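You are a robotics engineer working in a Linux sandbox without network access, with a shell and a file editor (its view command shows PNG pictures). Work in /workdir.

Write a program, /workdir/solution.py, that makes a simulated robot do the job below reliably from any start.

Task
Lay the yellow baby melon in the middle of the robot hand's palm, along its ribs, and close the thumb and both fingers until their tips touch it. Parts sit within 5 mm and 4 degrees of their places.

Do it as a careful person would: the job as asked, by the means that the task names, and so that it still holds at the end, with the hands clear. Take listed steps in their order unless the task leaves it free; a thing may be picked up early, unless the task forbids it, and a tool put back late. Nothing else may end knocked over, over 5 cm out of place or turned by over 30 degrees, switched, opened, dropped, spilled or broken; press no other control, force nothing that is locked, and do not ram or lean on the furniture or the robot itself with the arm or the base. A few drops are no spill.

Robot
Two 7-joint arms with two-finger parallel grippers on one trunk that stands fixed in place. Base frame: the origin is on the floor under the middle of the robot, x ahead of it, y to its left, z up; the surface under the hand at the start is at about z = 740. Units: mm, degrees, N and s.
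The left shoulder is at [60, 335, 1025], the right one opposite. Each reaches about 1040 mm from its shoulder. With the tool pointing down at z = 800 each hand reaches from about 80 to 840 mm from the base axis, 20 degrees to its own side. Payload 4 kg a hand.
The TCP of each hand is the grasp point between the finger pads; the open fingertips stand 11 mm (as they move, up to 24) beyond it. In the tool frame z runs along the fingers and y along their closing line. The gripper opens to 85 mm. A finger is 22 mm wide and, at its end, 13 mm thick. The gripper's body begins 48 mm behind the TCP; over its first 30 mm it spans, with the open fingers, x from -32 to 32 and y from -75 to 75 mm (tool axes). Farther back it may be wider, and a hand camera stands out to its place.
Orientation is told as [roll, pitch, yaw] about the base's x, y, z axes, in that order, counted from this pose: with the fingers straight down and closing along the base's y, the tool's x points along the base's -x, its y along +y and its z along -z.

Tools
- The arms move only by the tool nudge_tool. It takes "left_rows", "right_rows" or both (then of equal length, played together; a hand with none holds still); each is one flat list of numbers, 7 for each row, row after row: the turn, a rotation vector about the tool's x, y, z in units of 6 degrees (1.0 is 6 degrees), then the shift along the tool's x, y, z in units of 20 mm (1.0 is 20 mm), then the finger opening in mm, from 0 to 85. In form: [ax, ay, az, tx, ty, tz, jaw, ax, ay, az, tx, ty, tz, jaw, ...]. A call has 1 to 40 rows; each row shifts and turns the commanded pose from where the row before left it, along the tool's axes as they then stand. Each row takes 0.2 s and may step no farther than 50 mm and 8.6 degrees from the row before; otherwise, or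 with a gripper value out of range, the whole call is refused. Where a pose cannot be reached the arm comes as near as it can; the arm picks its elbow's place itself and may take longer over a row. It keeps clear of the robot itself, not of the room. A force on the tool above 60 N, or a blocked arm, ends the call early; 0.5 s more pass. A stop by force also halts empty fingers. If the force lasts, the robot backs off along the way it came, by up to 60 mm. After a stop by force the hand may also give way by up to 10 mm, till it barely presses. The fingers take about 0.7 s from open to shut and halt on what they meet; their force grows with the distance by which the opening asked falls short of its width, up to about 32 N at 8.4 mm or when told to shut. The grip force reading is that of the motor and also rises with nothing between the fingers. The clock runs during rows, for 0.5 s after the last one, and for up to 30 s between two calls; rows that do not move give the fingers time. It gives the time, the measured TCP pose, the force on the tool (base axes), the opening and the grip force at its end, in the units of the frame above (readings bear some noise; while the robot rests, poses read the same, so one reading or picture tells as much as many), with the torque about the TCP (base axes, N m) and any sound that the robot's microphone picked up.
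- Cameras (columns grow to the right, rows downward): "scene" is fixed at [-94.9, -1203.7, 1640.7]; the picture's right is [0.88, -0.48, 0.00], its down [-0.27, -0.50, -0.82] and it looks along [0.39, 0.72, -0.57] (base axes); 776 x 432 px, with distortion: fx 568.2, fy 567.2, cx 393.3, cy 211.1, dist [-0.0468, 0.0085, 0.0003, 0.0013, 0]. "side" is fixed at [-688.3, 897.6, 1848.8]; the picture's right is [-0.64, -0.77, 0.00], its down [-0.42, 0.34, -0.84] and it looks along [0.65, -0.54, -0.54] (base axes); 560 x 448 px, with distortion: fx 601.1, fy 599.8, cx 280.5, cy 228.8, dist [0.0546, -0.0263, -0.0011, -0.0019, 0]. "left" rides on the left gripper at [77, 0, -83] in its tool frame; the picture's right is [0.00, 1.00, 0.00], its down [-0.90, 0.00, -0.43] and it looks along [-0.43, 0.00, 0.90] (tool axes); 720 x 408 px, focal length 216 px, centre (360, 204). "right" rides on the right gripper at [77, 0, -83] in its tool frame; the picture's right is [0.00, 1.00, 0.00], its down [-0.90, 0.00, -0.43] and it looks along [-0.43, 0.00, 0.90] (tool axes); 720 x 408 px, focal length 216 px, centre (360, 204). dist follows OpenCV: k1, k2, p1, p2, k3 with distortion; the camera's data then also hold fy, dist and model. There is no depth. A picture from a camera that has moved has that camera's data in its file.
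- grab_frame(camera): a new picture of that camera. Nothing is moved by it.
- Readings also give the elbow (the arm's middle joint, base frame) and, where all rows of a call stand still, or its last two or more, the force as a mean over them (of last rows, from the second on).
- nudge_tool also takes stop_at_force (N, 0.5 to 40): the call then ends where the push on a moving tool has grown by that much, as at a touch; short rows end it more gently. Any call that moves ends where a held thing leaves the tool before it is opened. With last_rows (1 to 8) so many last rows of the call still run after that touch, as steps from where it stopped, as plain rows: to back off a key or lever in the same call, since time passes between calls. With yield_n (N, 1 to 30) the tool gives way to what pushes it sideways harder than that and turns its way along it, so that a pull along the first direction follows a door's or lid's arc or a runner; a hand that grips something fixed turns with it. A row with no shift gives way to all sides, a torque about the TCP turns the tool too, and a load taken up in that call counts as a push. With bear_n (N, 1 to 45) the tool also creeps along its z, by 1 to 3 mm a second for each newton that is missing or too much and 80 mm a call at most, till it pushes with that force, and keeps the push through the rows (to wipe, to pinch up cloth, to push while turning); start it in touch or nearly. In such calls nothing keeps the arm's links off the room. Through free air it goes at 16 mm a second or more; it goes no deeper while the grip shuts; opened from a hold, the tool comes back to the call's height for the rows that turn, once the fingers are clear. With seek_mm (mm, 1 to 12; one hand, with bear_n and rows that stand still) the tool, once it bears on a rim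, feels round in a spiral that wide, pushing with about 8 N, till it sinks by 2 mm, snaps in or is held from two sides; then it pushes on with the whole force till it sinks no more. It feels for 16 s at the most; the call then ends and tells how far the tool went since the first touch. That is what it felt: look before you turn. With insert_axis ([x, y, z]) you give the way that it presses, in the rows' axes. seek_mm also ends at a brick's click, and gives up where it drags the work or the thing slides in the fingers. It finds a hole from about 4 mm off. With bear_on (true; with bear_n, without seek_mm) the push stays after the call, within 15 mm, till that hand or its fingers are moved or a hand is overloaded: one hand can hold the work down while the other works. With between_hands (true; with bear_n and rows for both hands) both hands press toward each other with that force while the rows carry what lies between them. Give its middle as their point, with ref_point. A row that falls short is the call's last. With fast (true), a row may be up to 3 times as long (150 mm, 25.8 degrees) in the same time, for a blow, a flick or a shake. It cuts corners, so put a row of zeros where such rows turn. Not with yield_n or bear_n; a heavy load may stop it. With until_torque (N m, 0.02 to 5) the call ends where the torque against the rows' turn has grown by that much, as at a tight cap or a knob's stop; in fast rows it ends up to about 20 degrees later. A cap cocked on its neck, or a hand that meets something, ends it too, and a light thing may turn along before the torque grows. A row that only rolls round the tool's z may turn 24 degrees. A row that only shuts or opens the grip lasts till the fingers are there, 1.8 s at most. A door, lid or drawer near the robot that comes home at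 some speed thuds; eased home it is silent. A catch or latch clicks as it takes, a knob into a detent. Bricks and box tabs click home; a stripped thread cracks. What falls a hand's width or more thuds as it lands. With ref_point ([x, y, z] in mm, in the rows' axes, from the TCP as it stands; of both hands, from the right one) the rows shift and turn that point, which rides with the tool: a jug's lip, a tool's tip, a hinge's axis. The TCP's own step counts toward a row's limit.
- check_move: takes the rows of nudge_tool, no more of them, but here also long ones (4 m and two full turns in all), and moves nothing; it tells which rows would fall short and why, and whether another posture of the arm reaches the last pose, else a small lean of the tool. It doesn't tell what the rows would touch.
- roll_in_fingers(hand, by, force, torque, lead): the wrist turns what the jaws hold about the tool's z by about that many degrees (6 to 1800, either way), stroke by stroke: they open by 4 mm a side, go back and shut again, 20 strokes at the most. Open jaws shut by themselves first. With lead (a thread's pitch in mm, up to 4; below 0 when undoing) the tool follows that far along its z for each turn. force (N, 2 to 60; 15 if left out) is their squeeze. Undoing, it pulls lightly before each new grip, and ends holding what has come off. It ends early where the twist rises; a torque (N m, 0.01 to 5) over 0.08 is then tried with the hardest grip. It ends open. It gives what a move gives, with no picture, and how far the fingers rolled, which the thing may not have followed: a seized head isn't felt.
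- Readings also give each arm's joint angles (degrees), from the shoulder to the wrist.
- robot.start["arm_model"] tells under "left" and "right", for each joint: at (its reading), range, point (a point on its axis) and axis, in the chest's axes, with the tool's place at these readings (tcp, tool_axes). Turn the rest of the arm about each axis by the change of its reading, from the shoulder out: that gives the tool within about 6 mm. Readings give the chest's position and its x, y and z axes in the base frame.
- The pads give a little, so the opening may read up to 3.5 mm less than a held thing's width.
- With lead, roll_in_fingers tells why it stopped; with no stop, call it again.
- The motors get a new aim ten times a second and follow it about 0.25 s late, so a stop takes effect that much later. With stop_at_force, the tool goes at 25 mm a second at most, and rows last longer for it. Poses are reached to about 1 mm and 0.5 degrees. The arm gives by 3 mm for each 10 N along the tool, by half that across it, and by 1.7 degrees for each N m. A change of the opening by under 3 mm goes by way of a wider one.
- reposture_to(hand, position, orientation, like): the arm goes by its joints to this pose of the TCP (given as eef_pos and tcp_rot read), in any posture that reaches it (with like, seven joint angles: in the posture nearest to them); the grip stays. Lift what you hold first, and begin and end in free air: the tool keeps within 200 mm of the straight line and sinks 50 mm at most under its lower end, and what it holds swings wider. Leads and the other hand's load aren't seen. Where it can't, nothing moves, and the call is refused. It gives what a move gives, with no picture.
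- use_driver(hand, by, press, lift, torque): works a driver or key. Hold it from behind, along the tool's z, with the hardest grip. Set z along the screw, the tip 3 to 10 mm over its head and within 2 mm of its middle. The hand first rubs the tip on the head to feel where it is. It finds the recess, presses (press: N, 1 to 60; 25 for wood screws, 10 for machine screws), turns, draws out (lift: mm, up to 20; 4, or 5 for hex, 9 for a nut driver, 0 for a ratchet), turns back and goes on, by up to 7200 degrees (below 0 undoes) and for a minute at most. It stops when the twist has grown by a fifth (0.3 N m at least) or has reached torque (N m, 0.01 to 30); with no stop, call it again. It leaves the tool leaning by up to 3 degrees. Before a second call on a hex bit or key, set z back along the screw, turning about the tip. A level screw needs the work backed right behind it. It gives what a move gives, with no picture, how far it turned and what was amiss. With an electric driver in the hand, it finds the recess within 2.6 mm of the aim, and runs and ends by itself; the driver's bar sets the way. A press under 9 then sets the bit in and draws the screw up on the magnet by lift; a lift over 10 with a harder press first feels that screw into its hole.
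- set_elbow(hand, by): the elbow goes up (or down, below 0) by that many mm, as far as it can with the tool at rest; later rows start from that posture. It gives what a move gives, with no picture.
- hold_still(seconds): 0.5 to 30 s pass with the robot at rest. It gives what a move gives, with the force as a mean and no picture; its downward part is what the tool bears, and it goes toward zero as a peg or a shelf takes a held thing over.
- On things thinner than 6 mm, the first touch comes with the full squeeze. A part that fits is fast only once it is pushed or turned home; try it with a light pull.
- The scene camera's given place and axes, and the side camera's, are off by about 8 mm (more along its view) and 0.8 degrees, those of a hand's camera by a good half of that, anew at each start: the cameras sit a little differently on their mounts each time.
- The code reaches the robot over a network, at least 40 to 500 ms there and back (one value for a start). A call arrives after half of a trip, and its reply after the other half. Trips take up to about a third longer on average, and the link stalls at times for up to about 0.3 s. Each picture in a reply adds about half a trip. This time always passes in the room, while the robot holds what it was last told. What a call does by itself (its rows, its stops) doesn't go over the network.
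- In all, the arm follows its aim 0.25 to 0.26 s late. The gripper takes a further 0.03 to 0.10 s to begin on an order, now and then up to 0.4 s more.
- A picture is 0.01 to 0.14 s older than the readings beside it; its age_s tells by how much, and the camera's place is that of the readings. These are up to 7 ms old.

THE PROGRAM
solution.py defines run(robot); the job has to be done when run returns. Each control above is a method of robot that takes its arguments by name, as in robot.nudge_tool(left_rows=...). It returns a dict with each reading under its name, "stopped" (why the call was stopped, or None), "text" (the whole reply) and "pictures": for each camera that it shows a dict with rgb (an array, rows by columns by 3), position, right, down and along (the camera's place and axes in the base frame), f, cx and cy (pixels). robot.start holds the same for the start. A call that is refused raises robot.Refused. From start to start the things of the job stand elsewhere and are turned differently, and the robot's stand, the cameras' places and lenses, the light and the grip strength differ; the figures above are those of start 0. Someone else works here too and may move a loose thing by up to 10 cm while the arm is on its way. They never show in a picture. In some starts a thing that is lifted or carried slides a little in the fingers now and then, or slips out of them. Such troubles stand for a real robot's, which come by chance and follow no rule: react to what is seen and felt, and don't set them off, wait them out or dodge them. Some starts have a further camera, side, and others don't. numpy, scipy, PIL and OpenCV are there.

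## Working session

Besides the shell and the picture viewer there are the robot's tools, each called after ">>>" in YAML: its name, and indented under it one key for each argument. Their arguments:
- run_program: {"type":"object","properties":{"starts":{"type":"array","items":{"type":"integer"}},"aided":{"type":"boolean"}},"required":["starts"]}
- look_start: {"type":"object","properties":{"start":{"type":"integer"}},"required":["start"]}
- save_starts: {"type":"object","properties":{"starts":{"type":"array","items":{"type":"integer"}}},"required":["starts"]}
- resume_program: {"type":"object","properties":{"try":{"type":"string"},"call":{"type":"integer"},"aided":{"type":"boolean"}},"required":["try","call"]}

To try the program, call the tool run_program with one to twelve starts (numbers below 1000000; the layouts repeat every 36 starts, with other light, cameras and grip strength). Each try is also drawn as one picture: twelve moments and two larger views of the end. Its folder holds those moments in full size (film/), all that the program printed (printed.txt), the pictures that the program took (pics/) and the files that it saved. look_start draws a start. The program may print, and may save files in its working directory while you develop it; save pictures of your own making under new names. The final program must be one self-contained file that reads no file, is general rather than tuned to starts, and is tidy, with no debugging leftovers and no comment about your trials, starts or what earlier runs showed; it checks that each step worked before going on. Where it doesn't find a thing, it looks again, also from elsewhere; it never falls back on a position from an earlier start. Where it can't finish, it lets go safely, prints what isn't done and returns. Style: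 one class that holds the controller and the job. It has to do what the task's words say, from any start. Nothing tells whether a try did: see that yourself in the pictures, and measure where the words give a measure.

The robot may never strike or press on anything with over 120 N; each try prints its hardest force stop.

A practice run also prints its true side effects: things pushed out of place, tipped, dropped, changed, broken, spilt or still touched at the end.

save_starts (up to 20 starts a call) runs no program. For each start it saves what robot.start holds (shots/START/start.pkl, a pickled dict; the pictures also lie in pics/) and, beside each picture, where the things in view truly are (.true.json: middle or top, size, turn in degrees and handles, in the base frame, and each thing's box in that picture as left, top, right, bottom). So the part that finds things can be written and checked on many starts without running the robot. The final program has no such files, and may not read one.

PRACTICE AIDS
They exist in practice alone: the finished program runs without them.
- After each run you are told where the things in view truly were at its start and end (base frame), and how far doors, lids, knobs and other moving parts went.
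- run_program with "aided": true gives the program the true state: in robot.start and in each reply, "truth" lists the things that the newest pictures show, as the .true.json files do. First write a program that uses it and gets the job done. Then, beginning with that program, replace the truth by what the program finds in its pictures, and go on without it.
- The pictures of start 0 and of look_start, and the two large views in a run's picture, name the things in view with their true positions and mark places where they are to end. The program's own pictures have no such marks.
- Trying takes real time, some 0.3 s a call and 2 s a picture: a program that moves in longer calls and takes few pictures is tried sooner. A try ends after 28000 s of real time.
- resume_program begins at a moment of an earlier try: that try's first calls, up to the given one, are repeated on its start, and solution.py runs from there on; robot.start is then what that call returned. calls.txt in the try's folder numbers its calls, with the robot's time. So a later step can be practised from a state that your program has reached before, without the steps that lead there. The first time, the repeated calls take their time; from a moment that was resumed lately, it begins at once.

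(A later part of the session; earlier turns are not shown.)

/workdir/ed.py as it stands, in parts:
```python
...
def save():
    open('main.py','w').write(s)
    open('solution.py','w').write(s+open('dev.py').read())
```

```bash
cd /workdir; sed -n 1,520p main.py
```

```text
"""Lay the baby melon in the robot hand's palm, then close the thumb and both fingers on it.

Lengths are in mm and angles in degrees. A pose is (position, rotation matrix), a way is a list of
poses. The "rig" is the robot hand on its plate: its frame lies on the table under the middle of the
palm, with x along the ribs and y toward the thumb. A "digit" is its thumb or one of its fingers.
"""
from itertools import chain, product

import cv2
import numpy as np
from numpy.linalg import norm
from scipy.ndimage import map_coordinates, maximum_filter1d, minimum_filter1d
from scipy.optimize import least_squares
from scipy.spatial.transform import Rotation

HANDS = ("left", "right")
UP = np.array([0.0, 0.0, 1.0])
POINTING_DOWN = np.diag([-1.0, 1.0, -1.0])
TABLE = 740.0
WIDE, READY, SHUT = 85.0, 72.0, 0.0

MELON_HALF, MELON_RADIUS, MELON_POWER = 40.2, 26.5, 1.55
PAD, PLATE = (41.5, 27.0, 83.0), (60.0, 74.0, 9.0)
SEAT = np.array([0.0, 0.0, 111.0])
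DIGITS = {"thumb": (0.0, 1), "front finger": (-17.5, -1), "back finger": (17.5, -1)}
TIP_RADIUS = 12.0
TRAVEL_ROOM = 20.0
HOVER = 18.0
NEAR_EDGE = 200.0
WRIST_TO_TCP = 310.0


class MelonJob:
    """Controller, perception and steps of the job."""

    def __init__(self, robot):
        self.robot = robot
        self.state = robot.start
        self.jaw = dict.fromkeys(HANDS, WIDE)
        self.mounts = {}
        self.hand = None
        self.rig = None
        self.leaflet = None
        self.melon = None
        self.grip = None
        self.blocked = 0
        self.angles = dict.fromkeys(DIGITS, 0.0)
        self.undone = ["lay the melon in the palm"] + [f"close the {name}" for name in DIGITS]
        self.joints = robot.start["arm_model"]
        self.first_views = [self.view(name, picture) for name, picture in robot.start["pictures"].items()]

    # Geometry

    @staticmethod
    def turn(vector):
        return Rotation.from_rotvec(vector, degrees=True).as_matrix()

    @staticmethod
    def direction(azimuth, elevation=0.0):
        a, e = np.radians([azimuth, elevation])
        return np.array([np.cos(a) * np.cos(e), np.sin(a) * np.cos(e), np.sin(e)])

    def attitude(self, heading, up=UP):
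        """Tool rotation with this heading whose wrist lies in the direction `up` from the TCP."""
        up = up / norm(up)
        axis = np.cross(UP, up)
        swing = axis / max(norm(axis), 1e-9) * np.degrees(np.arctan2(norm(axis), up[2]))
        return self.turn(swing) @ self.turn(heading * UP) @ POINTING_DOWN

    def heading(self, rotation):
        twist = self.attitude(0, -rotation[:, 2]).T @ rotation
        return np.degrees(np.arctan2(twist[0, 1], twist[0, 0]))

    def to_world(self, place, points):
        return place[:3] + np.asarray(points) @ self.turn(place[3] * UP).T

    def to_local(self, place, points):
        return (points - place[:3]) @ self.turn(place[3] * UP)

    def digit(self, name, angle):
        """Pivot, knuckle and middle of the tip in the rig's frame."""
        x, side = DIGITS[name]
        pivot = np.array([x, side * 46.0, 76.0])
        knuckle = pivot + 41 * self.direction(side * 90, angle)
        return pivot, knuckle, knuckle + 38 * self.direction(side * 90, angle + 60)

    @staticmethod
    def box_distance(points, low, high):
        excess = np.maximum(np.array(low) - points, points - np.array(high))
        return norm(np.maximum(excess, 0), axis=-1) + np.minimum(excess.max(-1), 0)

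    @staticmethod
    def rod_distance(points, a, b, radius):
        along = np.clip((points - a) @ (b - a) / ((b - a) @ (b - a)), 0, 1)
        return norm(points - a - along[..., None] * (b - a), axis=-1) - radius

    def rig_distance(self, points):
        """Distance to the rig of points in its frame."""
        boxes = [((-60, -74, 0), PLATE), ((-38, -38, 0), (38, 38, 55)), ((-44, -31, 55), (44, 31, 83))]
        rods = []
        for name, angle in self.angles.items():
            pivot, knuckle, tip = self.digit(name, angle)
            boxes.append((pivot - [14, 14, 12], pivot + [14, 14, 11]))
            rods += [(pivot, knuckle, 13), (knuckle, tip, 13)]
        return np.min([self.box_distance(points, *box) for box in boxes]
                      + [self.rod_distance(points, *rod) for rod in rods], axis=0)

    def leaflet_distance(self, points):
        """Distance to the leaning leaflet, less a margin for its rough place."""
        if self.leaflet is None:
            return np.full(points.shape[:-1], np.inf)
        x, y, z = np.moveaxis(self.to_local(self.leaflet, points), -1, 0)
        return np.max([abs(x) - 210, z - 265, y - 97, 0.45 * z - 0.89 * (y + 96)], axis=0) - 15

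    @staticmethod
    def gripper_balls(opening):
        """Balls (x, y, z, radius) in the tool frame that cover the gripper, its camera and the wrist."""
        y = opening / 2 + 7.5
        z = np.sqrt(57.5 ** 2 - (y - 13.2) ** 2) - 77.5
        links = [((y - 1, z + 4), (y - 1, z + 38), 5, 6.5), ((y, z), (y + 18, z - 6.5), 6, 8),
                 ((y, z), (13, -77.5), 13, 7), ((69, -36), (69, -92), 6, 8)]
        balls = [(i * x, j * a, b, radius) for start, end, x, radius in links
                 for a, b in np.linspace(start, end, 6) for i in (-1, 1) for j in (-1, 1)]
        balls += [(0, 0, back, 46) for back in range(-92, -340, -30)]
        return np.array(balls + [(85, 0, -103, 32), (-45, 0, -88, 22), (55, 0, -175, 48)])

    def rooms(self, poses, balls, around_melon=False):
        """For each pose, the least room that the balls leave to the table and what stands on it."""
        points = np.array([position + balls[:, :3] @ rotation.T for position, rotation in poses])
        distances = [points[..., 2] - TABLE, self.leaflet_distance(points)]
        if self.rig is not None:
            distances.append(self.rig_distance(self.to_local(self.rig, points)))
        if around_melon and self.melon is not None:
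            centre, axis = self.melon
            distances.append(self.rod_distance(points, centre - 14 * axis, centre + 14 * axis, 28))
        return (np.min(distances, axis=0) - balls[:, 3]).min(1)

    def clearance(self, way, balls, around_melon=False):
        return self.rooms(way[:1] + self.steps(way[0], way[1:], 10, 4), balls, around_melon).min()

    @staticmethod
    def melon_balls(centre, axis):
        return np.array([[*(centre + along * axis), MELON_RADIUS] for along in (-14, 0, 14)])

    def tool_balls(self, hand):
        balls = self.gripper_balls(self.state[f"{hand}_opening"])
        if self.grip is not None and hand == self.hand:
            return np.vstack([balls, self.melon_balls(*self.grip["melon"])])
        return balls

    # Motion

    def pose(self, hand):
        angles = Rotation.from_euler("xyz", self.state[f"{hand}_tcp_rot"], degrees=True)
        return np.array(self.state[f"{hand}_eef_pos"], float), angles.as_matrix() @ POINTING_DOWN

    def shoulder(self, hand):
        return np.array(self.state["chest position"]) + self.joints[hand]["point"][1]

    def bearing(self, hand, point):
        x, y, _ = point - self.shoulder(hand)
        return np.degrees(np.arctan2(y, x))

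    @staticmethod
    def wrist(pose):
        return pose[0] - WRIST_TO_TCP * pose[1][:, 2]

    def wrist_twist(self, hand, pose):
        """The wrist's turn out of the middle of its range at this pose."""
        return (self.heading(pose[1]) - self.bearing(hand, self.wrist(pose))) % 360 - 180

    def stretch(self, hand, pose):
        """The distance from shoulder to wrist at this pose."""
        return norm(self.wrist(pose) - self.shoulder(hand))

    def comfortable(self, hand, way):
        """Whether the way keeps wrist and elbow away from the ends of their ranges."""
        return abs(self.wrist_twist(hand, way[0])) <= 160 and all(280 < self.stretch(hand, pose) < 730 for pose in way)

    def steps(self, start, way, step, sweep):
        """The way, cut into shifts of at most `step` and turns of at most `sweep`."""
        poses = []
        for (p, a), (q, b) in zip([start] + way, way):
            vector = Rotation.from_matrix(a.T @ b).as_rotvec(degrees=True)
            count = int(np.ceil(max(1, norm(q - p) / step, norm(vector) / sweep)))
            poses += [(p + (q - p) * k / count, a @ self.turn(vector * k / count)) for k in range(1, count + 1)]
        return poses

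    def rows(self, hand, start, poses):
        return [[*(Rotation.from_matrix(a.T @ b).as_rotvec(degrees=True) / 6), *(a.T @ (q - p) / 20), self.jaw[hand]]
                for (p, a), (q, b) in zip([start] + poses, poses)]

    def play(self, hand, rows, **guards):
        """Run the rows; False if they were stopped."""
        for first in range(0, len(rows), 40):
            flat = [float(number) for row in rows[first:first + 40] for number in row]
            self.state = self.robot.nudge_tool(**{f"{hand}_rows": flat}, **guards)
            if self.state["stopped"]:
                return False
        return True

    def move(self, hand, way, step=30.0, start=None, still=0, **guards):
        """Follow the way; True if the tool arrived at its end."""
        start = start or self.pose(hand)
        rows = self.rows(hand, start, self.steps(start, way, step, 8))
        if not self.play(hand, rows + [[0] * 6 + [self.jaw[hand]]] * still, **guards):
            return False
        position, rotation = self.pose(hand)
        error = np.degrees(Rotation.from_matrix(rotation.T @ way[-1][1]).magnitude())
        return norm(position - way[-1][0]) < 10 and error < 4

    def set_jaw(self, hand, opening):
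        if opening != self.jaw[hand]:
            self.jaw[hand] = opening
            self.play(hand, [[0] * 6 + [opening]] * 4)

    def reachable(self, hand, way):
        start = self.pose(hand)
        samples = way[::-(len(way) // 20 + 1)][::-1]
        rows = self.rows(hand, start, self.steps(start, samples, 500, 60))
        reply = self.robot.check_move(**{f"{hand}_rows": [float(number) for row in rows for number in row]})
        return "would fall short" not in reply["text"]

    def route(self, hand, start, goal, height):
        """A way to the goal that crosses no lower than `height` and turns the wrist within its range."""
        ends = [np.r_[position[:2], max(position[2], TABLE + height)] for position, _ in (start, goal)]
        ups = [-start[1][:, 2], -goal[1][:, 2]]
        model = self.joints[hand]
        sense = -np.sign(np.dot(model["axis"][6], model["tool_axes"][2]))
        first, last = self.heading(start[1]), self.heading(goal[1])
        swing = (self.wrist_twist(hand, goal) - sense * self.state[f"{hand}_joint angles"][6]
                 + self.bearing(hand, self.wrist(goal)) - self.bearing(hand, self.wrist(start)))
        last += 360 * round((first + swing - last) / 360)
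        shares = np.linspace(0, 1, 2 + int(abs(last - first) / 45))
        return [(ends[0] + k * (ends[1] - ends[0]),
                 self.attitude(first + k * (last - first), ups[0] + k * (ups[1] - ups[0]))) for k in shares] + [goal]

    def low_route(self, hand, start, goal):
        """A way to the goal, bent so that a held thing stays low and far from the table's edge."""
        balls = self.tool_balls(hand)
        straight, rotations = map(np.array, zip(start, *self.steps(start, self.route(hand, start, goal, 0), 18, 7)))
        straight[:, 2] = TABLE
        bulge = np.sin(np.linspace(0, np.pi, len(straight)))[:, None] * np.cross(UP, goal[0] - start[0])

        def risk(points):
            fall = sum(self.rooms(zip(points + z * UP, rotations), balls) < TRAVEL_ROOM for z in range(20, 250, 40))
            lengths = norm(np.gradient(points, axis=0), axis=1)
            return np.sum(fall ** 2 * lengths / np.maximum(points[:, 0] - NEAR_EDGE + 100, 50))

        first, *line = zip(min((straight + bend * bulge for bend in np.linspace(-0.9, 0.9, 13)), key=risk), rotations)
        line = self.steps(first, line, 20, 8)
        heights = [self.from_above(pose, balls)[0][2] for pose in line]
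        heights = minimum_filter1d(maximum_filter1d([start[0][2], *heights, goal[0][2]], 9), 7)[1:-1]
        return [(np.r_[position[:2], z], rotation) for (position, rotation), z in zip(line, heights)] + [goal]

    def travel(self, hand, ways, lead=()):
        """Go by `lead` to the beginning of the first way that is free and within reach, and return that way."""
        balls = self.tool_balls(hand)
        start = lead[-1] if lead else self.pose(hand)
        room = min(TRAVEL_ROOM, self.clearance([start], balls, True) - 1)
        for way in ways:
            if not self.comfortable(hand, way):
                continue
            paths = [self.route(hand, start, way[0], height) for height in (0, 200, 240, 330)]
            if self.grip is not None:
                paths.insert(0, self.low_route(hand, start, way[0]))
            path = next((path for path in paths if self.clearance([start] + path, balls, True) > room), None)
            if path and self.reachable(hand, [*lead, *path, *way[1:]]):
                if self.move(hand, [*lead, *path], step=35 if self.grip is None else 20):
                    return way
                if self.state["stopped"]:
                    return None
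                start, lead = self.pose(hand), ()
        return None

    def from_above(self, pose, balls, least=0.0):
        """The pose, raised by at least `least`, over which there is room to travel at any height."""
        poses = [(pose[0] + rise * UP, pose[1]) for rise in np.arange(least, 400, 6)]
        tight = np.flatnonzero(self.rooms(poses[:-1], balls, True) < TRAVEL_ROOM + 3)
        return poses[tight.max(initial=-1) + 1]

    def parking_pose(self, hand):
        shoulder = self.shoulder(hand)
        position = np.array([340.0, shoulder[1] + np.sign(shoulder[1]) * 140, TABLE + 360])
        return position, self.attitude(self.bearing(hand, position) + 180)

    def park(self, hand):
        goal = self.parking_pose(hand)
        if norm(self.pose(hand)[0] - goal[0]) > 20 and not self.travel(hand, [[goal]]):
            raise RuntimeError(f"the {hand} arm could not move out of the way")

    def make_room(self, hand):
        """Park the arm that is not to work."""
        self.park(HANDS[1 - HANDS.index(hand)])

    def unwind(self, hand):
        """Bring the arm to its parking place with the elbow up and the wrist in the middle of its range."""
        position, rotation = self.pose(hand)
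        self.move(hand, [(np.r_[min(position[0], 420), position[1], TABLE + 360], rotation)])
        position, rotation = self.parking_pose(hand)
        angles = Rotation.from_matrix(rotation @ POINTING_DOWN).as_euler("xyz", degrees=True)
        like = [self.bearing(hand, position) * self.joints[hand]["axis"][0][2], 0, 0, 95, 0, 85, 0]
        try:
            self.state = self.robot.reposture_to(hand=hand, position=position.tolist(), orientation=angles.tolist(),
                                                 like=[float(angle) for angle in like])
        except self.robot.Refused:
            self.park(hand)

    def strain(self, hand, *points):
        """How far the worst of the points is from the distance at which this arm works best."""
        return max(abs(norm((point - self.shoulder(hand))[:2]) - 470) for point in points)

    def better_hand(self, *points):
        return min(HANDS, key=lambda hand: self.strain(hand, *points))

    # Pictures

    def view(self, name, picture):
        """A picture with its camera, the last row that the gripper leaves free and the table's colour."""
        view = {"name": name, "rgb": picture["rgb"].astype(np.float32), "origin": np.array(picture["position"], float),
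                "axes": np.array([picture["right"], picture["down"], picture["along"]], float).T,
                "f": picture["f"], "middle": np.array([picture["cx"], picture["cy"]]) - 0.5,
                "last row": picture["rgb"].shape[0] - 2}
        if name in HANDS:
            position, rotation = self.pose(name)
            view["last row"] = self.project(view, position + rotation @ [12, 0, 16], np.zeros(6))[1]
        pixels = self.project(view, np.mgrid[260:720:15, -450:450:15, TABLE:TABLE + 1].reshape(3, -1).T)
        columns, rows = np.rint(pixels[self.inside(view, pixels)]).astype(int).T
        colours = view["rgb"][rows, columns] if len(rows) > 20 else view["rgb"][::8, ::8].reshape(-1, 3)
        view["table"] = np.median(colours[colours[:, 0] <= np.percentile(colours[:, 0], 70)], axis=0)
        return view

    def look(self, hand):
        return self.view(hand, self.robot.grab_frame(camera=hand)["pictures"][hand])

    def camera(self, view, mount=None):
        """Place and axes of the camera, corrected by how it sits on its mount."""
        if mount is None:
            mount = self.mounts.get(view["name"], np.zeros(6))
        return view["origin"] + view["axes"] @ mount[3:], view["axes"] @ self.turn(mount[:3])

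    def project(self, view, points, mount=None):
        origin, axes = self.camera(view, mount)
        seen = (points - origin) @ axes
        return view["f"] * seen[..., :2] / np.maximum(seen[..., 2:], 1e-3) + view["middle"]

    @staticmethod
    def inside(view, pixels):
        return ((pixels > 1) & (pixels < [view["rgb"].shape[1] - 2, view["last row"]])).all(-1)

    @staticmethod
    def sample(image, pixels):
        return map_coordinates(image, [pixels[..., 1], pixels[..., 0]], order=1, mode="nearest")

    def look_around(self, hand, target):
        """Pictures of the target from above and from two sides."""
        self.make_room(hand)
        self.set_jaw(hand, WIDE)
        bearing = self.bearing(hand, target)
        views = []
        for side in (-1, 0, 1) if self.wrist_twist(hand, self.pose(hand)) < 0 else (1, 0, -1):
            heading = bearing + 180 + 85 * side
            ways = []
            for back, distance in product((0.2, 0.45, -0.15, 0.75, -0.45), (150, 190, 250)):
                up = UP - back * self.direction(bearing) + (-0.22 if side else 0.25) * self.direction(heading)
                ways.append([(target + distance * up / norm(up), self.attitude(heading, up))])
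            if self.travel(hand, ways):
                views.append(self.look(hand))
        return views

    def overview(self, hand):
        """Add a picture across the whole table, taken from the parking place, to the first ones."""
        position, rotation = self.parking_pose(hand)
        azimuths = -np.sign(position[1]) * np.array([30, 45, 15])
        ways = [[(position, self.attitude(azimuth + 180, self.direction(azimuth + 180, elevation)))]
                for elevation, azimuth in product((40, 55), azimuths)]
        if self.travel(hand, ways):
            self.first_views.append(self.look(hand))
            self.travel(hand, [[(position, rotation)]])

    def survey(self):
        """Yield pictures of the table, strip by strip."""
        for y, x in product((100, 350, -150, -400), (400, 550)):
            spot = np.array([x, y, TABLE + 330.0])
            hand = self.better_hand(spot)
            self.make_room(hand)
            self.set_jaw(hand, WIDE)
            if self.travel(hand, [[(spot, self.attitude(heading))] for heading in (90, 270)]):
                yield self.look(hand)

    def search(self, views, bright, dark, xs, ys, yaws):
        """Score and place at which a pattern of bright and dark points fits best. A miss counts more than a hit."""
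        pattern = np.array(bright + dark, float)
        weights = np.r_[np.full(len(bright), 0.5 / len(bright)), np.full(len(dark), -0.5 / len(dark))]
        grid = np.array(list(product(xs, ys, [TABLE])))
        images = [cv2.GaussianBlur(np.clip(np.log((view["rgb"][..., 2] + 5) / (view["table"][2] + 5)) / 0.35 - 1.2,
                                           -1, 1), (0, 0), 2) for view in views]
        scores = np.zeros((len(yaws), len(grid)))
        for (k, yaw), (view, image) in product(enumerate(yaws), zip(views, images)):
            pixels = self.project(view, grid[:, None] + pattern @ self.turn(yaw * UP).T)
            seen = self.inside(view, pixels)
            pixels = np.rint(pixels * seen[..., None]).astype(int)
            scores[k] += (image[pixels[..., 1], pixels[..., 0]] * seen) @ weights - 0.45 * seen @ abs(weights)
        k, cell = np.unravel_index(scores.argmax(), scores.shape)
        return scores.max(), np.r_[grid[cell], yaws[k]]

    # The leaflet and the rig

    def find_leaflet(self):
        """Note where the leaflet stands, by its face and then by its edges, so that the arms keep clear of it."""
        bright = [(x, -96 + z / 2, z) for x in (-195, -100, 0, 100, 195) for z in (15, 15, 125, 240)]
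        dark = [(x, y, 0) for x in (-190, -95, 0, 95, 190) for y in (-115, -150)]
        dark += [(x, -96 + z / 2, z) for x in (-232, 232) for z in (0, 20, 40)]
        score, rough = self.search(self.first_views, bright, dark, np.arange(300, 1000, 15), np.arange(-750, 750, 15),
                                   np.arange(-180, 1, 6))
        if score > 0.3:
            foot, near = range(-200, 201, 50), np.arange(-18, 19, 3)
            bright = [(x, -96 + z / 2, z) for x, z in chain(product(foot, (6, 14)), product((-200, 200), (20, 40, 60)))]
            dark = [(x, y, 0) for x in foot for y in (-103, -112)]
            dark += [(x, -96 + z / 2, z) for x in (-220, 220) for z in (0, 20, 40)]
            self.leaflet = self.search(self.first_views, bright, dark, rough[0] + near, rough[1] + near,
                                       rough[3] + np.arange(-6, 7))[1]

    def rig_pattern(self):
        bright = [(x, y, PAD[2]) for x in (-32, 0, 32) for y in (-19, 0, 19)]
        bright += [(x, y, PLATE[2]) for x in (-50, 50) for y in (-64, 64)]
        dark = [(x, y, 0) for x in (-78, 78) for y in (-60, 0, 60)] + [(x, y, 0) for x in (-50, 50) for y in (-95, 95)]
        dark += [(-23, 105, 110), (23, 105, 110), (-41, -105, 110), (41, -105, 110)]
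        for x, side in DIGITS.values():
            bright += [(x, side * 71, 86)] + [(x, side * 105, 112)] * 2
            dark += [(x, side * 48, 86), (x, side * 90, 93), (x, side * 130, 110)]
        return bright, dark

    def rig_edges(self, view, rig, mount, slack):
        """Points on the outlines of pad and plate, with the pixels and normals of their edges in the picture."""
        outline = []
        for (x, y, z), side, k in product((PAD, PLATE), (-1, 1), np.linspace(-0.88, 0.88, 16)):
            outline += [(side * x, k * y, z, side, 0, 0), (k * x, side * y, z, 0, side, 0)]
        points, outward = np.hsplit(np.array(outline), 2)
        rays = self.to_local(rig, self.camera(view, mount)[0]) - points
        rays /= norm(rays, axis=1, keepdims=True)
        unhidden = self.rig_distance(points[:, None] + rays[:, None] * np.arange(10, 160, 5.0)[:, None]).min(1) > 2
        pixels, along, beyond = (self.project(view, self.to_world(rig, points + offset), mount)
                                 for offset in (0, np.cross(outward, UP), outward))
        normals = (along - pixels)[:, ::-1] * [1, -1]
        normals *= (np.sign(np.sum(normals * (beyond - pixels), axis=1)) / norm(normals, axis=1))[:, None]
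        seen = unhidden & self.inside(view, pixels)
        points, pixels, normals = points[seen], pixels[seen], normals[seen]

        offsets = np.arange(-26, 26.01, 0.125)
        grey = cv2.GaussianBlur(view["rgb"].min(2), (0, 0), 0.7)
        profiles = self.sample(grey, pixels[:, None] + offsets[:, None] * normals[:, None])
        falls, offsets = profiles[:, :-16] - profiles[:, 16:], offsets[8:-8]
        contrast = falls / (profiles[:, :-16] + 10)
        each = np.arange(len(points))
        shifts = np.array(list(product(range(-slack, slack + 1), repeat=2))) @ normals.T
        shift = shifts[np.maximum(contrast, 0)[each, np.searchsorted(offsets, shifts)].sum(1).argmax()]
        away = abs(offsets - shift[:, None])
        best = np.where(away < 3, falls, -np.inf).argmax(1)
        found = (contrast[each, best] > 0.18) & (away[each, best] < 2.8)
        return points[found], (pixels + offsets[best, None] * normals)[found], normals[found], len(points)

    def fit_rig(self, views, rig, advance):
        """Rig and camera mount that agree with the edges, and the share of the outline that they explain.

        The fit begins with the camera sitting `advance` farther along its view than it is said to.
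        """
        values = np.r_[rig, np.zeros(5), advance, 0, 0]
        for slack, scale in ((14, 1.5), (6, 0.7), (0, 0.4), (0, 0.4)):
            edges = [self.rig_edges(view, values[:4], values[4:10], slack) for view in views]

            def misses(x):
                return np.concatenate([
                    np.sum((self.project(view, self.to_world(x[:4], points), x[4:10]) - pixels) * normals, axis=1)
                    + np.where(points[:, 2] > PLATE[2], x[10], x[11])
                    for view, (points, pixels, normals, _) in zip(views, edges)])

            def residuals(x):
                miss = misses(x) / scale
                expected = np.r_[x[4:7] / 0.4, x[7:10] / [5, 5, 10], (x[2] - TABLE) / 2.5, x[10:] / 0.6]
                return np.r_[0.3 * miss / (1 + miss ** 2) ** 0.25, expected]

            values = least_squares(residuals, values).x
        return values[:4], values[4:10], (abs(misses(values)) < 0.8).sum() / max(1, sum(edge[3] for edge in edges))

    def measure_rig(self, hand, flips=(0,)):
        """Measure the rig from close by, and with it how this hand's camera sits."""
        views = self.look_around(hand, self.to_world(self.rig, [0, 0, PAD[2]]))
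        if len(views) < 2:
            return False
        x, y, _, yaw = self.rig
        near = np.arange(-18, 19, 3)
        yaws = [yaw + flip + step for flip in flips for step in range(-12, 13)]
        rough = self.search(views, *self.rig_pattern(), x + near, y + near, yaws)[1]
        fits = [self.fit_rig(views, rough, advance) for advance in (0, 11, -11, 22, -22)]
        rig, mount, share = max(fits, key=lambda fit: fit[2])
        if share < 0.65:
            return False
        self.mounts[hand] = mount
        yaw = self.search(views, *self.rig_pattern(), rig[:1], rig[1:2], rig[3] + np.array(flips))[1][3]
        self.rig = np.r_[rig[:3], yaw]
        return True

    def calibrated(self, hand):
        return hand in self.mounts or self.measure_rig(hand)

    def spot_rig(self, view):
        return self.search([view], *self.rig_pattern(), np.arange(200, 760, 10), np.arange(-500, 510, 10),
                           np.arange(-180, 180, 10))

    def find_rig(self):
        """Measure the rig where the first pictures show it best, or else where a survey of the table does."""
        spots = [spot for view in self.first_views for spot in self.sightings(view)]
        melon = [min(spots, key=lambda spot: spot[0])[1]] if spots else []
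        first = sorted((self.spot_rig(view) for view in self.first_views if view["name"] in HANDS),
                       key=lambda found: -found[0])
        for score, rig in chain(first[:2], map(self.spot_rig, self.survey())):
            if score < 0.15:
                continue
            self.rig = rig
```

```bash
cd /workdir; sed -n 520,1010p main.py
```

```text
            self.rig = rig
            for hand in sorted(HANDS, key=lambda hand: self.strain(hand, rig[:3], *melon)):
                if self.measure_rig(hand, (0, 180)):
                    self.hand = hand
                    return
        raise RuntimeError("the robot hand was not found")

    def digit_angle(self, views, name):
        """The angle at which the digit's round tip stands out best in the pictures."""
        angles = np.arange(0, 96.1, 0.5)
        _, knuckles, tips = np.moveaxis([self.digit(name, angle) for angle in angles], 1, 0)
        knuckles, tips = self.to_world(self.rig, knuckles), self.to_world(self.rig, tips)
        arc = np.radians(np.arange(-80, 81, 10))[:, None, None]
        scores = np.zeros(len(angles))
        for view in views:
            rays = tips - self.camera(view)[0]
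            across = np.cross(rays, tips - knuckles)
            ahead = np.cross(across, rays)
            rim = (np.cos(arc) * ahead / norm(ahead, axis=1, keepdims=True)
                   + np.sin(arc) * across / norm(across, axis=1, keepdims=True))
            blue = np.log(cv2.GaussianBlur(view["rgb"][..., 2], (0, 0), 0.8) + 20)
            within, beyond = (self.sample(blue, self.project(view, tips + rim * (TIP_RADIUS + d))) for d in (-2, 2))
            scores += np.clip(within - beyond, -0.2, 0.7).mean(0)
        angle = angles[scores.argmax()]
        return angle if angle > 20 else 0.0

    # The melon

    @staticmethod
    def yellow_blobs(view):
        """How yellow each pixel is, and the labels, boxes and middles of the clearly yellow patches."""
        red, green, blue = np.moveaxis(cv2.GaussianBlur(view["rgb"], (0, 0), 0.6), -1, 0)
        yellow = np.maximum(red - blue * float((view["table"][0] + 1) / (view["table"][2] + 1)), 0)
        mask = (yellow > 0.5 * red + 8) & (green > 0.45 * red) & (red > 1.3 * view["table"][0])
        mask = cv2.morphologyEx(mask.astype(np.uint8), cv2.MORPH_OPEN, np.ones((3, 3)))
        return (yellow, *cv2.connectedComponentsWithStats(mask)[1:])

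    def sightings(self, view):
        """Yellow patches of the melon's size, as (doubt, place). A bright surround, as in print, raises doubt."""
        _, labels, boxes, middles = self.yellow_blobs(view)
        origin, axes = self.camera(view)
        spots = []
        for label in range(1, len(boxes)):
            ray = np.r_[(middles[label] - view["middle"]) / view["f"], 1]
            distance = view["f"] * np.sqrt(3400 * norm(ray) ** 3 / boxes[label, 4])
            ray = axes @ ray / norm(ray)
            to_table = (TABLE + MELON_RADIUS - origin[2]) / min(ray[2], -0.1)
            spot = origin + ray * min(distance, to_table)
            on_rig = self.rig is not None and self.rig_distance(self.to_local(self.rig, spot)) < 50
            if not on_rig:
                spot = origin + ray * to_table
            within_reach = spot[0] > NEAR_EDGE - 110 and min(norm(spot - self.shoulder(hand)) for hand in HANDS) < 900
            behind_leaflet = self.leaflet_distance(np.linspace(origin, spot, 60)).min() < -12
            if 0.75 < distance / norm(spot - origin) < 1.9 and within_reach and not behind_leaflet:
                patch = (labels == label).astype(np.uint8)
                surround = cv2.dilate(patch, np.ones((15, 15))) > cv2.dilate(patch, np.ones((7, 7)))
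                bright = (view["rgb"][surround][:, 0] > 1.7 * view["table"][0]).mean()
                spots.append((bright + norm(spot - origin) / 10000, spot))
        return spots

    def tangent_planes(self, view, spot):
        """Planes (normal, offset) through the camera that graze the yellow outline around the spot."""
        yellow, labels, boxes, middles = self.yellow_blobs(view)
        origin, axes = self.camera(view)
        size = view["f"] * 50 / norm(spot - origin)
        near = (norm(middles - self.project(view, spot), axis=1) < size) & (boxes[:, 4] > 0.02 * size ** 2)
        mask = (near[labels] & (labels > 0)).astype(np.uint8)
        if not mask.any():
            return np.zeros((0, 4))
        level = cv2.dilate(yellow * mask, np.ones((5, 5)))
        share = np.where(level > 0, yellow / np.maximum(level, 1), 0).astype(np.float32)
        rows, columns = np.nonzero(cv2.resize(share, None, fx=3, fy=3) > 0.5)
        pixels = (np.c_[columns, rows] - 1) / 3 - view["middle"]
        outward = np.array([self.direction(angle)[:2] for angle in range(0, 360, 10)])
        normals = np.c_[outward, -(pixels @ outward.T).max(0) / view["f"]] @ axes.T
        normals /= norm(normals, axis=1, keepdims=True)
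        return np.c_[normals, normals @ origin]

    @staticmethod
    def melon_reach(normals, axis):
        """How far the melon reaches from its middle in these directions."""
        along = np.minimum(abs(normals @ axis), 1)
        return ((MELON_HALF * along) ** MELON_POWER
                + (MELON_RADIUS * np.sqrt(1 - along ** 2)) ** MELON_POWER) ** (1 / MELON_POWER)

    def shortfall(self, planes, centre, axis):
        """How far the outline stays inside that of a melon in this place."""
        return planes[:, :3] @ centre + self.melon_reach(planes[:, :3], axis) - planes[:, 3]

    def fit_melon(self, views, spot):
        """Middle and axis of the melon near the spot, or None."""
        planes = np.vstack([self.tangent_planes(view, spot) for view in views])
        if len(planes) < 72:
            return None

        def residuals(x):
            miss = self.shortfall(planes, x[:3], self.direction(*x[3:])) / 0.7
            hidden = np.sqrt(np.log1p(miss ** 2))
            return np.r_[np.where(miss > 0, hidden, miss / (1 + miss ** 2) ** 0.25), np.arctan(x[4] / 10) * 3]

        starts = [(yaw, 0) for yaw in range(0, 360, 60)] + [(0, 80)]
        best = min((least_squares(residuals, np.r_[spot, start]) for start in starts), key=lambda fit: fit.cost).x
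        centre, axis = best[:3], self.direction(*best[3:])
        if (abs(self.shortfall(planes, centre, axis)) < 1.4).mean() < 0.6 or centre[2] < TABLE + MELON_RADIUS - 10:
            return None
        return centre, axis if abs(axis[2]) > 0.12 else self.direction(best[3])

    def measure_melon(self, spot):
        """Look at the spot from close by and follow the melon till it is measured; False if it is not there."""
        for _ in range(4):
            hand = self.better_hand(spot, self.rig[:3])
            if self.strain(self.hand, spot) > 200 and self.calibrated(hand):
                self.hand = hand
            views = self.look_around(self.hand, spot)
            spots = [place for view in views[::-1] for _, place in self.sightings(view)]
            if not spots:
                return False
            nearest = min(norm(place - spot) for place in spots)
            seen = next(place for place in spots if norm(place - spot) < nearest + 100)
            self.melon = self.fit_melon(views, seen)
            if self.melon is not None and norm(self.melon[0] - spot) < 40:
                if self.in_palm():
                    self.angles = {name: self.digit_angle(views, name) for name in DIGITS}
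                return True
            spot = seen if self.melon is None else self.melon[0]
        return False

    def find_melon(self, views, hint=None):
        """Measure the melon: first at the hint, then where the pictures or a survey of the table show it."""
        if hint is not None and self.measure_melon(hint):
            return
        for group in chain([views], ([view] for view in self.survey())):
            spots = sorted((spot for view in group for spot in self.sightings(view)), key=lambda spot: spot[0])
            if any(self.measure_melon(place) for doubt, place in spots[:2] if doubt < 0.9):
                return
        raise RuntimeError("the melon was not found")

    def still_there(self):
        """Whether a new picture shows the melon where it was measured: a shift shows on two opposite sides."""
        misses = self.shortfall(self.tangent_planes(self.look(self.hand), self.melon[0]), *self.melon)
        if len(misses) == 0:
            return False
        return np.minimum(-misses, np.roll(misses, len(misses) // 2)).max() < 3.5 and abs(np.median(misses)) < 3.5

    def in_palm(self):
        return norm(self.to_local(self.rig, self.melon[0]) - SEAT) < 25

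    def seated(self, shift, turn):
        """Whether the melon lies in the middle of the palm and along the ribs, within these limits."""
        centre, axis = self.melon
        x, y, z = self.to_local(self.rig, centre) - SEAT
        along, across, rise = abs(axis @ self.turn(self.rig[3] * UP))
        return np.hypot(x, y) < shift and abs(z) < 6 and np.degrees(np.arctan2(across, along)) < turn and rise < 0.17

    def gap(self, name):
        """The distance between the digit's tip and the melon."""
        centre, axis = self.melon
        tip = self.to_world(self.rig, self.digit(name, self.angles[name])[2])
        normals = np.array([self.direction(a, e) for a in range(0, 360, 4) for e in range(-20, 90, 3)])
        return (normals @ (tip - centre) - self.melon_reach(normals, axis)).max() - TIP_RADIUS

    # Laying the melon

    def palm_poses(self, centre, axis):
        """The two poses that put a melon, held like this in the tool frame, in its place."""
        held = np.column_stack([axis, [0, 1, 0], np.cross(axis, [0, 1, 0])])
        held *= [1, 1, 1] if held[2, 2] < 0 else [-1, 1, -1]
        rotations = [self.turn((self.rig[3] + flip) * UP) @ held.T for flip in (0, 180)]
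        return [(self.to_world(self.rig, SEAT) - rotation @ centre, rotation) for rotation in rotations]

    def entries(self, start, goals):
        """Ways that rise beside the robot hand, on its side away from the table's edge, and come in over the pad."""
        balls = self.tool_balls(self.hand)
        outwards = [self.direction(self.rig[3] + end + swing) for end in (0, 180) for swing in (0, 25, -25, 45, -45)]
        offsets = [reach * outward for reach in (120, 105) for outward in outwards if outward[0] > 0]
        offsets.sort(key=lambda offset: norm(self.rig[:3] + offset - start[0]) - 4 * offset[0])
        for offset, (position, rotation) in product(offsets, goals):
            way = [(position + HOVER * UP + offset, rotation), (position + HOVER * UP, rotation)]
            if self.comfortable(self.hand, way) and self.clearance(way, balls) > 10:
                track = np.array([point for point, _ in self.low_route(self.hand, start, way[0])]) - way[1][0]
                if track[:, 2].max() < 25 and norm(track, axis=1).min() > 95:
                    yield way + [(position, rotation)]

    def table_poses(self):
        """The nearest poses that put the held melon on the table with room all round it."""
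        position, rotation = self.pose(self.hand)
        spots = np.array(list(product(range(320, 620, 30), range(-400, 420, 30), [TABLE + MELON_RADIUS])))
        spots = spots[(self.rig_distance(self.to_local(self.rig, spots)) > 100) & (self.leaflet_distance(spots) > 130)]
        spots = spots[np.argsort(norm(spots - position, axis=1))]
        return [(spot - rotation @ self.grip["melon"][0], rotation) for spot in spots[:40:3]]

    def grasps(self):
        """Ways down to a grip across the melon that keep clear of everything else, as (cost, hand, way)."""
        centre, axis = self.melon
        ready, holding = self.gripper_balls(READY), self.gripper_balls(2 * MELON_RADIUS)
        side = np.cross(UP, axis) / norm(np.cross(UP, axis))
        options = []
        for toward, flip, lean, shift in product((1, -1), (1, -1), (0, 15, 25, 35, 45, 55, 65), (0, 8, 16)):
            up = self.turn(side * toward * lean) @ np.cross(axis, side)
            if up[2] < 0.4 or (lean > 45 and shift == 0):
                continue
            rotation = np.column_stack([np.cross(flip * side, -up), flip * side, -up])
            position = centre + toward * shift * axis + 3 * UP
            lowest = (position[2] + holding[:48, :3] @ rotation[2] - holding[:48, 3]).min()
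            position[2] += np.clip(self.rig[2] + 10 - lowest, 0, 6)
            held = rotation.T @ (centre - position), rotation.T @ axis
            melon = self.melon_balls(*held)
            way = [(position + 90 * up, rotation), (position, rotation)]
            way.insert(0, self.from_above(way[0], np.vstack([ready, melon])))
            lifted = [way[0], way[1], (position + 12 * up, rotation)]
            room = min(self.clearance(way, ready), self.clearance(way, holding), self.clearance(lifted, melon) + 4)
            cost = lean / 10 + shift / 5 + max(0, 9 - room) + 2 * max(0, -rotation[2, 0])
            for hand in HANDS if room > 2.5 + 3 * self.blocked else ():
                twist = max(0, abs(self.wrist_twist(hand, way[0])) - 90)
                regrip = not any(self.comfortable(hand, [pose]) for pose in self.palm_poses(*held))
                options.append((cost + twist / 100 + 4 * regrip, hand, way))
        return options

    def shoves(self):
        """Ways for the shut gripper to push the melon away from the rig, as (cost, hand, way)."""
        centre, axis = self.melon
        balls = self.gripper_balls(SHUT)
        options = []
        for azimuth in range(0, 360, 15):
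            push = self.direction(azimuth)
            track = self.melon_balls(centre, axis)[:, :3] + np.arange(0, 71, 10)[:, None, None] * push
            room = self.rig_distance(self.to_local(self.rig, track)).min(1)
            if room.min() < min(room[0], MELON_RADIUS) - 1 or track[-1, 1, 0] < min(centre[0], 280):
                continue
            behind = centre - (self.melon_reach(push, axis) + 32) * push
            for swing, lean, heading in product(range(-90, 91, 45), (10, 35, 60), range(0, 360, 90)):
                up = self.direction(azimuth + 180 + swing, 90 - lean)
                way = [(behind + offset, self.attitude(azimuth + heading, up))
                       for offset in (84 * up, 14 * up, 14 * up + 88 * push)]
                if self.clearance(way, balls) > 4 and self.clearance(way[:2], balls, True) > 0:
                    way.insert(0, self.from_above(way[0], balls))
                    options += [(lean / 10 - room[-1] / 10, hand, way) for hand in HANDS]
        return options

    def approach(self, options, opening):
        """Bring a hand to the beginning of the cheapest way within its reach, and return that way."""
        options = [(cost + 2 * (hand != self.hand), hand, way) for cost, hand, way in options
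                   if self.comfortable(hand, way)]
        options.sort(key=lambda option: option[0])
        for hand in dict.fromkeys(hand for _, hand, _ in options):
            if self.calibrated(hand):
                self.make_room(hand)
                self.set_jaw(hand, opening)
                way = self.travel(hand, [way for _, owner, way in options if owner == hand][:16])
                if way is not None:
                    self.hand = hand
                    return way
        return None

    def holding(self):
        return 42 < self.state[f"{self.hand}_opening"] < 62

    def back_out(self, hand, way):
        """Return to the beginning of a way that the tool is somewhere along."""
        poses = way[:1] + self.steps(way[0], way[1:], 10, 8)
        here = np.argmin([norm(position - self.pose(hand)[0]) for position, _ in poses])
        return self.move(hand, poses[max(here - 1, 0)::-1])

    def way_out(self, hand, way):
        """The way back from the end of this one, as far as the first pose with room around and above it."""
        poses, balls = [], self.tool_balls(hand)
        for pose in self.steps(way[-1], way[-2::-1], 8, 8):
            poses.append(pose)
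            if self.from_above(pose, balls)[0][2] <= pose[0][2]:
                break
        return poses

    def shove(self):
        """Push the melon out of a place where it cannot be gripped; return where it should be now."""
        way = None if self.in_palm() else self.approach(self.shoves(), SHUT)
        if way is None:
            raise RuntimeError("there is no free way to the melon")
        spot = self.melon[0]
        if self.move(self.hand, way[:3], step=5, stop_at_force=4):
            self.move(self.hand, way[3:], step=4, stop_at_force=6)
            spot = spot + self.pose(self.hand)[0] - way[2][0]
        self.back_out(self.hand, way)
        return spot

    def pick(self, way):
        """Go down the way and grip the melon; False if it has moved or is not in the fingers."""
        hand = self.hand
        if not (self.move(hand, way[:2], step=8, stop_at_force=8) and self.still_there()
                and self.move(hand, way[1:], step=5, stop_at_force=4) and self.still_there()):
            print("Something stopped the gripper." if self.state["stopped"] else "The melon is not where it was.")
            self.blocked += bool(self.state["stopped"]) and not self.in_palm()
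            self.back_out(hand, way)
            return False
        centre, axis = self.melon
        position, rotation = self.pose(hand)
        self.set_jaw(hand, SHUT)
        if not self.holding():
            print("The grip missed the melon.")
            self.set_jaw(hand, READY)
            self.back_out(hand, way)
            return False
        centre, axis = rotation.T @ (centre - position) * [1, 0, 1], rotation.T @ axis * [1, 0, 1]
        self.grip = {"melon": (centre, axis / norm(axis)), "way": way}
        self.melon, self.blocked = None, 0
        return True

    def set_down(self, pose):
        """Lower the held melon toward the pose till it rests, open the fingers and draw back along them."""
        hand = self.hand
        position, rotation = pose
        if self.move(hand, [(position + HOVER * UP, rotation)], step=5, stop_at_force=5):
            self.move(hand, [(position + (HOVER - 2) * UP, rotation)], step=2)
        heights = []
        while self.holding() and len(heights) < 4:
            self.move(hand, [(position - 10 * UP, rotation)], step=1, stop_at_force=3)
            heights.append(self.pose(hand)[0][2] - position[2])
            if heights[-1] < 3 or (len(heights) > 1 and heights[-2] - heights[-1] < 1.5):
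                break
        self.grip = None
        self.set_jaw(hand, READY)
        self.move(hand, [(self.pose(hand)[0] - 90 * rotation[:, 2], rotation)], step=10)

    def lay(self):
        """Lay the melon in the palm or, where this grip cannot, in the open for a better one; return its place."""
        hand, balls = self.hand, self.tool_balls(self.hand)
        position, rotation = self.pose(hand)
        centre, axis = self.grip["melon"]
        goals, lift = self.palm_poses(centre, axis), self.way_out(hand, self.grip["way"])
        if norm(self.to_local(self.rig, position + rotation @ centre)[:2]) < 45:
            goals.sort(key=lambda pose: norm(pose[1] - rotation))
            entries = []
        else:
            goals.sort(key=lambda pose: abs(self.wrist_twist(hand, pose)) - 500 * pose[1][0, 2])
            entries = self.entries(lift[-1], goals)
        descents = ([self.from_above(goal, balls, HOVER), goal] for goal in goals + self.table_poses())
        way = self.travel(hand, chain(entries, descents), lift)
        if way is not None and len(way) > 2 and self.holding():
            self.move(hand, way[1:2], step=20)
        if not self.holding():
            return None
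        if way is None:
            raise RuntimeError("there is no free way to the palm")
        self.set_down(way[-1])
        return way[-1][0] + way[-1][1] @ centre

    def after_slip(self):
        """Raise the empty hand while the melon comes to rest; return where to look for it first."""
        print("The melon slipped out of the fingers.")
        self.grip = None
        position, rotation = self.pose(self.hand)
        self.move(self.hand, [(np.r_[position[:2], max(position[2], TABLE + 190)], rotation)], step=10, still=8)
        return np.r_[position[:2], TABLE + MELON_RADIUS]

    def seat_melon(self):
        """Pick and lay the melon till it is seen to lie right."""
        self.find_melon(self.first_views)
        for attempt in range(14):
            if self.seated(*((3.0, 2.8) if attempt < 6 else (3.8, 3.3))):
                return
            if self.in_palm():
                print("The melon does not lie right in the palm yet.")
            spot = self.melon[0]
            way = self.approach(self.grasps(), READY)
            if way is None:
                spot = self.shove()
            elif self.pick(way):
                spot = self.lay()
            if self.grip is not None:
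                spot = self.after_slip()
            self.melon = None
            self.find_melon([], spot)
        raise RuntimeError("the melon does not lie right")

    # Closing the digits

    def push_pose(self, name, angle, heading, gap=0.0):
        """Pose at which the shut gripper's end meets the back of the digit's tip.

        Toward the end the contact creeps outward along the tip, so that friction cannot wedge it.
        """
        side = DIGITS[name][1]
        lean = max(0.0, 40 - angle * 40 / 45)
        along = np.interp(angle, (62, 90), (33, 41)) * self.direction(side * 90, angle + 60)
        contact = self.digit(name, angle)[1] + along + (TIP_RADIUS + gap) * self.direction(side * 90, angle - 30)
        up = self.direction(side * 90, 90 - lean)
        position = contact + 22 * up + 8 * self.direction(side * 90, -lean)
        return self.to_world(self.rig, position), self.turn(self.rig[3] * UP) @ self.attitude(heading, up)

    def close_digit(self, name):
        """Push the digit round till the melon stops it, and draw back."""
        begin = max(0.0, self.angles[name] - 15)
        outward = self.direction(self.rig[3] + DIGITS[name][1] * 90)
        swept = np.append(np.arange(begin, 74, 3), 74)
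        balls = self.gripper_balls(SHUT)
        ways = []
        for heading in (180, 0):
            behind = self.push_pose(name, begin, heading, 15)
            beside = (behind[0] + 25 * outward + 40 * UP, behind[1])
            ways.append([self.from_above(beside, balls), beside, behind]
                        + [self.push_pose(name, angle, heading) for angle in (begin, max(begin, 45), 90)])
        for hand in sorted(HANDS, key=lambda hand: self.stretch(hand, ways[0][2])):
            self.make_room(hand)
            self.set_jaw(hand, SHUT)
            way = self.travel(hand, ways)
            if way is not None:
                break
        else:
            raise RuntimeError(f"the {name} is out of reach")
        heading = 180 if way is ways[0] else 0
        self.move(hand, way[1:2], step=15)
        poses = [self.push_pose(name, angle, heading) for angle in swept]
        angle = swept[-1]
        if self.move(hand, way[2:3] + poses, step=5, stop_at_force=12):
            while angle < 92 and not self.resisted(hand, outward):
                start = self.push_pose(name, angle, heading)
                angle += 1
                self.move(hand, [self.push_pose(name, angle, heading)], start=start, still=4)
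        else:
            angle = swept[np.argmin([norm(pose[0] - self.pose(hand)[0]) for pose in poses])]
        self.angles[name] = angle
        position, rotation = self.pose(hand)
        clear = position - 14 * rotation[:, 2]
        self.move(hand, [(clear, rotation), self.from_above((clear + 15 * outward, rotation), balls, 10)], step=6)

    def resisted(self, hand, outward):
        """Whether the tool is pushed outward harder than a free digit would, by two readings."""
        first = np.dot(self.state[f"{hand}_contact_force"], outward)
        if first < 1.8:
            return False
        self.state = self.robot.hold_still(seconds=0.8)
        return (first + np.dot(self.state[f"{hand}_contact_force"], outward)) / 2 > 2.3

    def close_hand(self):
        """Close the digits till pictures show each tip on the melon. The thumb gives way, so it is pressed twice."""
        apart = [*DIGITS, "thumb"]
        for _ in range(4):
            for name in apart:
                self.close_digit(name)
            if not self.measure_melon(self.to_world(self.rig, SEAT)) or not self.seated(4.5, 4):
                self.undone.insert(0, "keep the melon in the middle of the palm")
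                raise RuntimeError("the melon is not seen in its place")
            apart = [name for name in DIGITS if self.gap(name) > 2.5]
            self.undone = [f"close the {name}" for name in apart]
            if not apart:
                return
        raise RuntimeError("not every tip stays on the melon")

    # The job

    def withdraw(self):
        """Put down whatever is still held and take both hands away."""
        if self.grip is not None and self.holding():
            way = self.grip["way"]
            if self.travel(self.hand, [way]):
                self.move(self.hand, way[1:2], step=8, stop_at_force=8)
                self.set_down(way[-1])
            else:
                position, rotation = self.pose(self.hand)
                self.set_down((np.r_[position[:2], TABLE + MELON_RADIUS + 5], rotation))
        for hand in HANDS:
            self.park(hand)

    def run(self):
        try:
            for hand in HANDS:
                self.unwind(hand)
                self.overview(hand)
            self.find_leaflet()
            self.find_rig()
            self.seat_melon()
            self.undone.pop(0)
            self.close_hand()
        except (RuntimeError, self.robot.Refused) as trouble:
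            print(f"Stopped: {trouble}. Not done: {', '.join(self.undone)}.")
        try:
            self.withdraw()
        except (RuntimeError, self.robot.Refused) as trouble:
            print(f"The hands are not parked: {trouble}.")
        if not self.undone:
            print("The melon lies in the palm, and the thumb and both fingers touch it.")


def run(robot):
    MelonJob(robot).run()
```

```bash
cd /workdir; ls runs/033_start456789; ls runs/033_start456789/pics | grep png | tr '\n' ' '; tail -50 runs/033_start456789/calls.txt | cut -c1-160
```

```text
calls.txt
film
film.png
pics
printed.txt
solution.py
000_left.png 000_right.png 000_scene.png 000_side.png 006_left.png 015_right.png 022_right.png 026_right.png 030_right.png 034_right.png 037_right.png 041_right.png 047_right.png 050_right.png 060_right.png 064_right.png 067_right.png 073_right.png 076_right.png 091_right.png 095_right.png 098_right.png 181_right.png 185_right.png 188_right.png 191_right.png 194_right.png 198_right.png 201_right.png 204_right.png 207_right.png 210_right.png 213_right.png 217_right.png 138 287.9 s nudge_tool
139 289.6 s nudge_tool
140 291.2 s nudge_tool
141 292.9 s nudge_tool
142 294.4 s hold_still
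143 296.1 s nudge_tool
144 297.8 s nudge_tool
145 299.2 s hold_still
146 301.3 s nudge_tool
147 301.5 s check_move
148 305.7 s nudge_tool
149 307.8 s nudge_tool
150 308.0 s check_move
151 313.1 s nudge_tool
152 313.3 s grab_frame
153 313.6 s check_move
154 317.1 s nudge_tool
155 317.3 s grab_frame
156 317.5 s check_move
157 321.0 s nudge_tool
158 321.2 s grab_frame
159 321.6 s check_move
160 323.0 s nudge_tool
161 323.2 s grab_frame
162 323.5 s check_move
163 327.0 s nudge_tool
164 327.2 s grab_frame
165 327.4 s check_move
166 330.9 s nudge_tool
167 331.1 s grab_frame
168 331.7 s check_move
169 333.4 s nudge_tool
170 333.5 s grab_frame
171 333.8 s check_move
172 337.3 s nudge_tool
173 337.4 s grab_frame
174 337.7 s check_move
175 341.2 s nudge_tool
176 341.3 s grab_frame
177 341.7 s check_move
178 343.2 s nudge_tool
179 343.4 s grab_frame
180 343.7 s check_move
181 347.2 s nudge_tool
182 347.4 s grab_frame
183 347.7 s check_move
184 351.2 s nudge_tool
185 351.3 s grab_frame
186 351.9 s check_move
187 357.0 s nudge_tool
```

```bash
cd /workdir; python - <<'E'
from PIL import Image
import numpy as np
d='runs/033_start456789/pics/'
n=['181','185','188','191','194','198','201','204','207','210','213','217']
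ims=[np.array(Image.open(d+k+'_right.png').convert('RGB')) for k in n]
Image.fromarray(np.vstack([np.hstack(ims[i:i+3]) for i in range(0,12,3)])).save('v/f456789.png')
E
```

```text
(no output)
```

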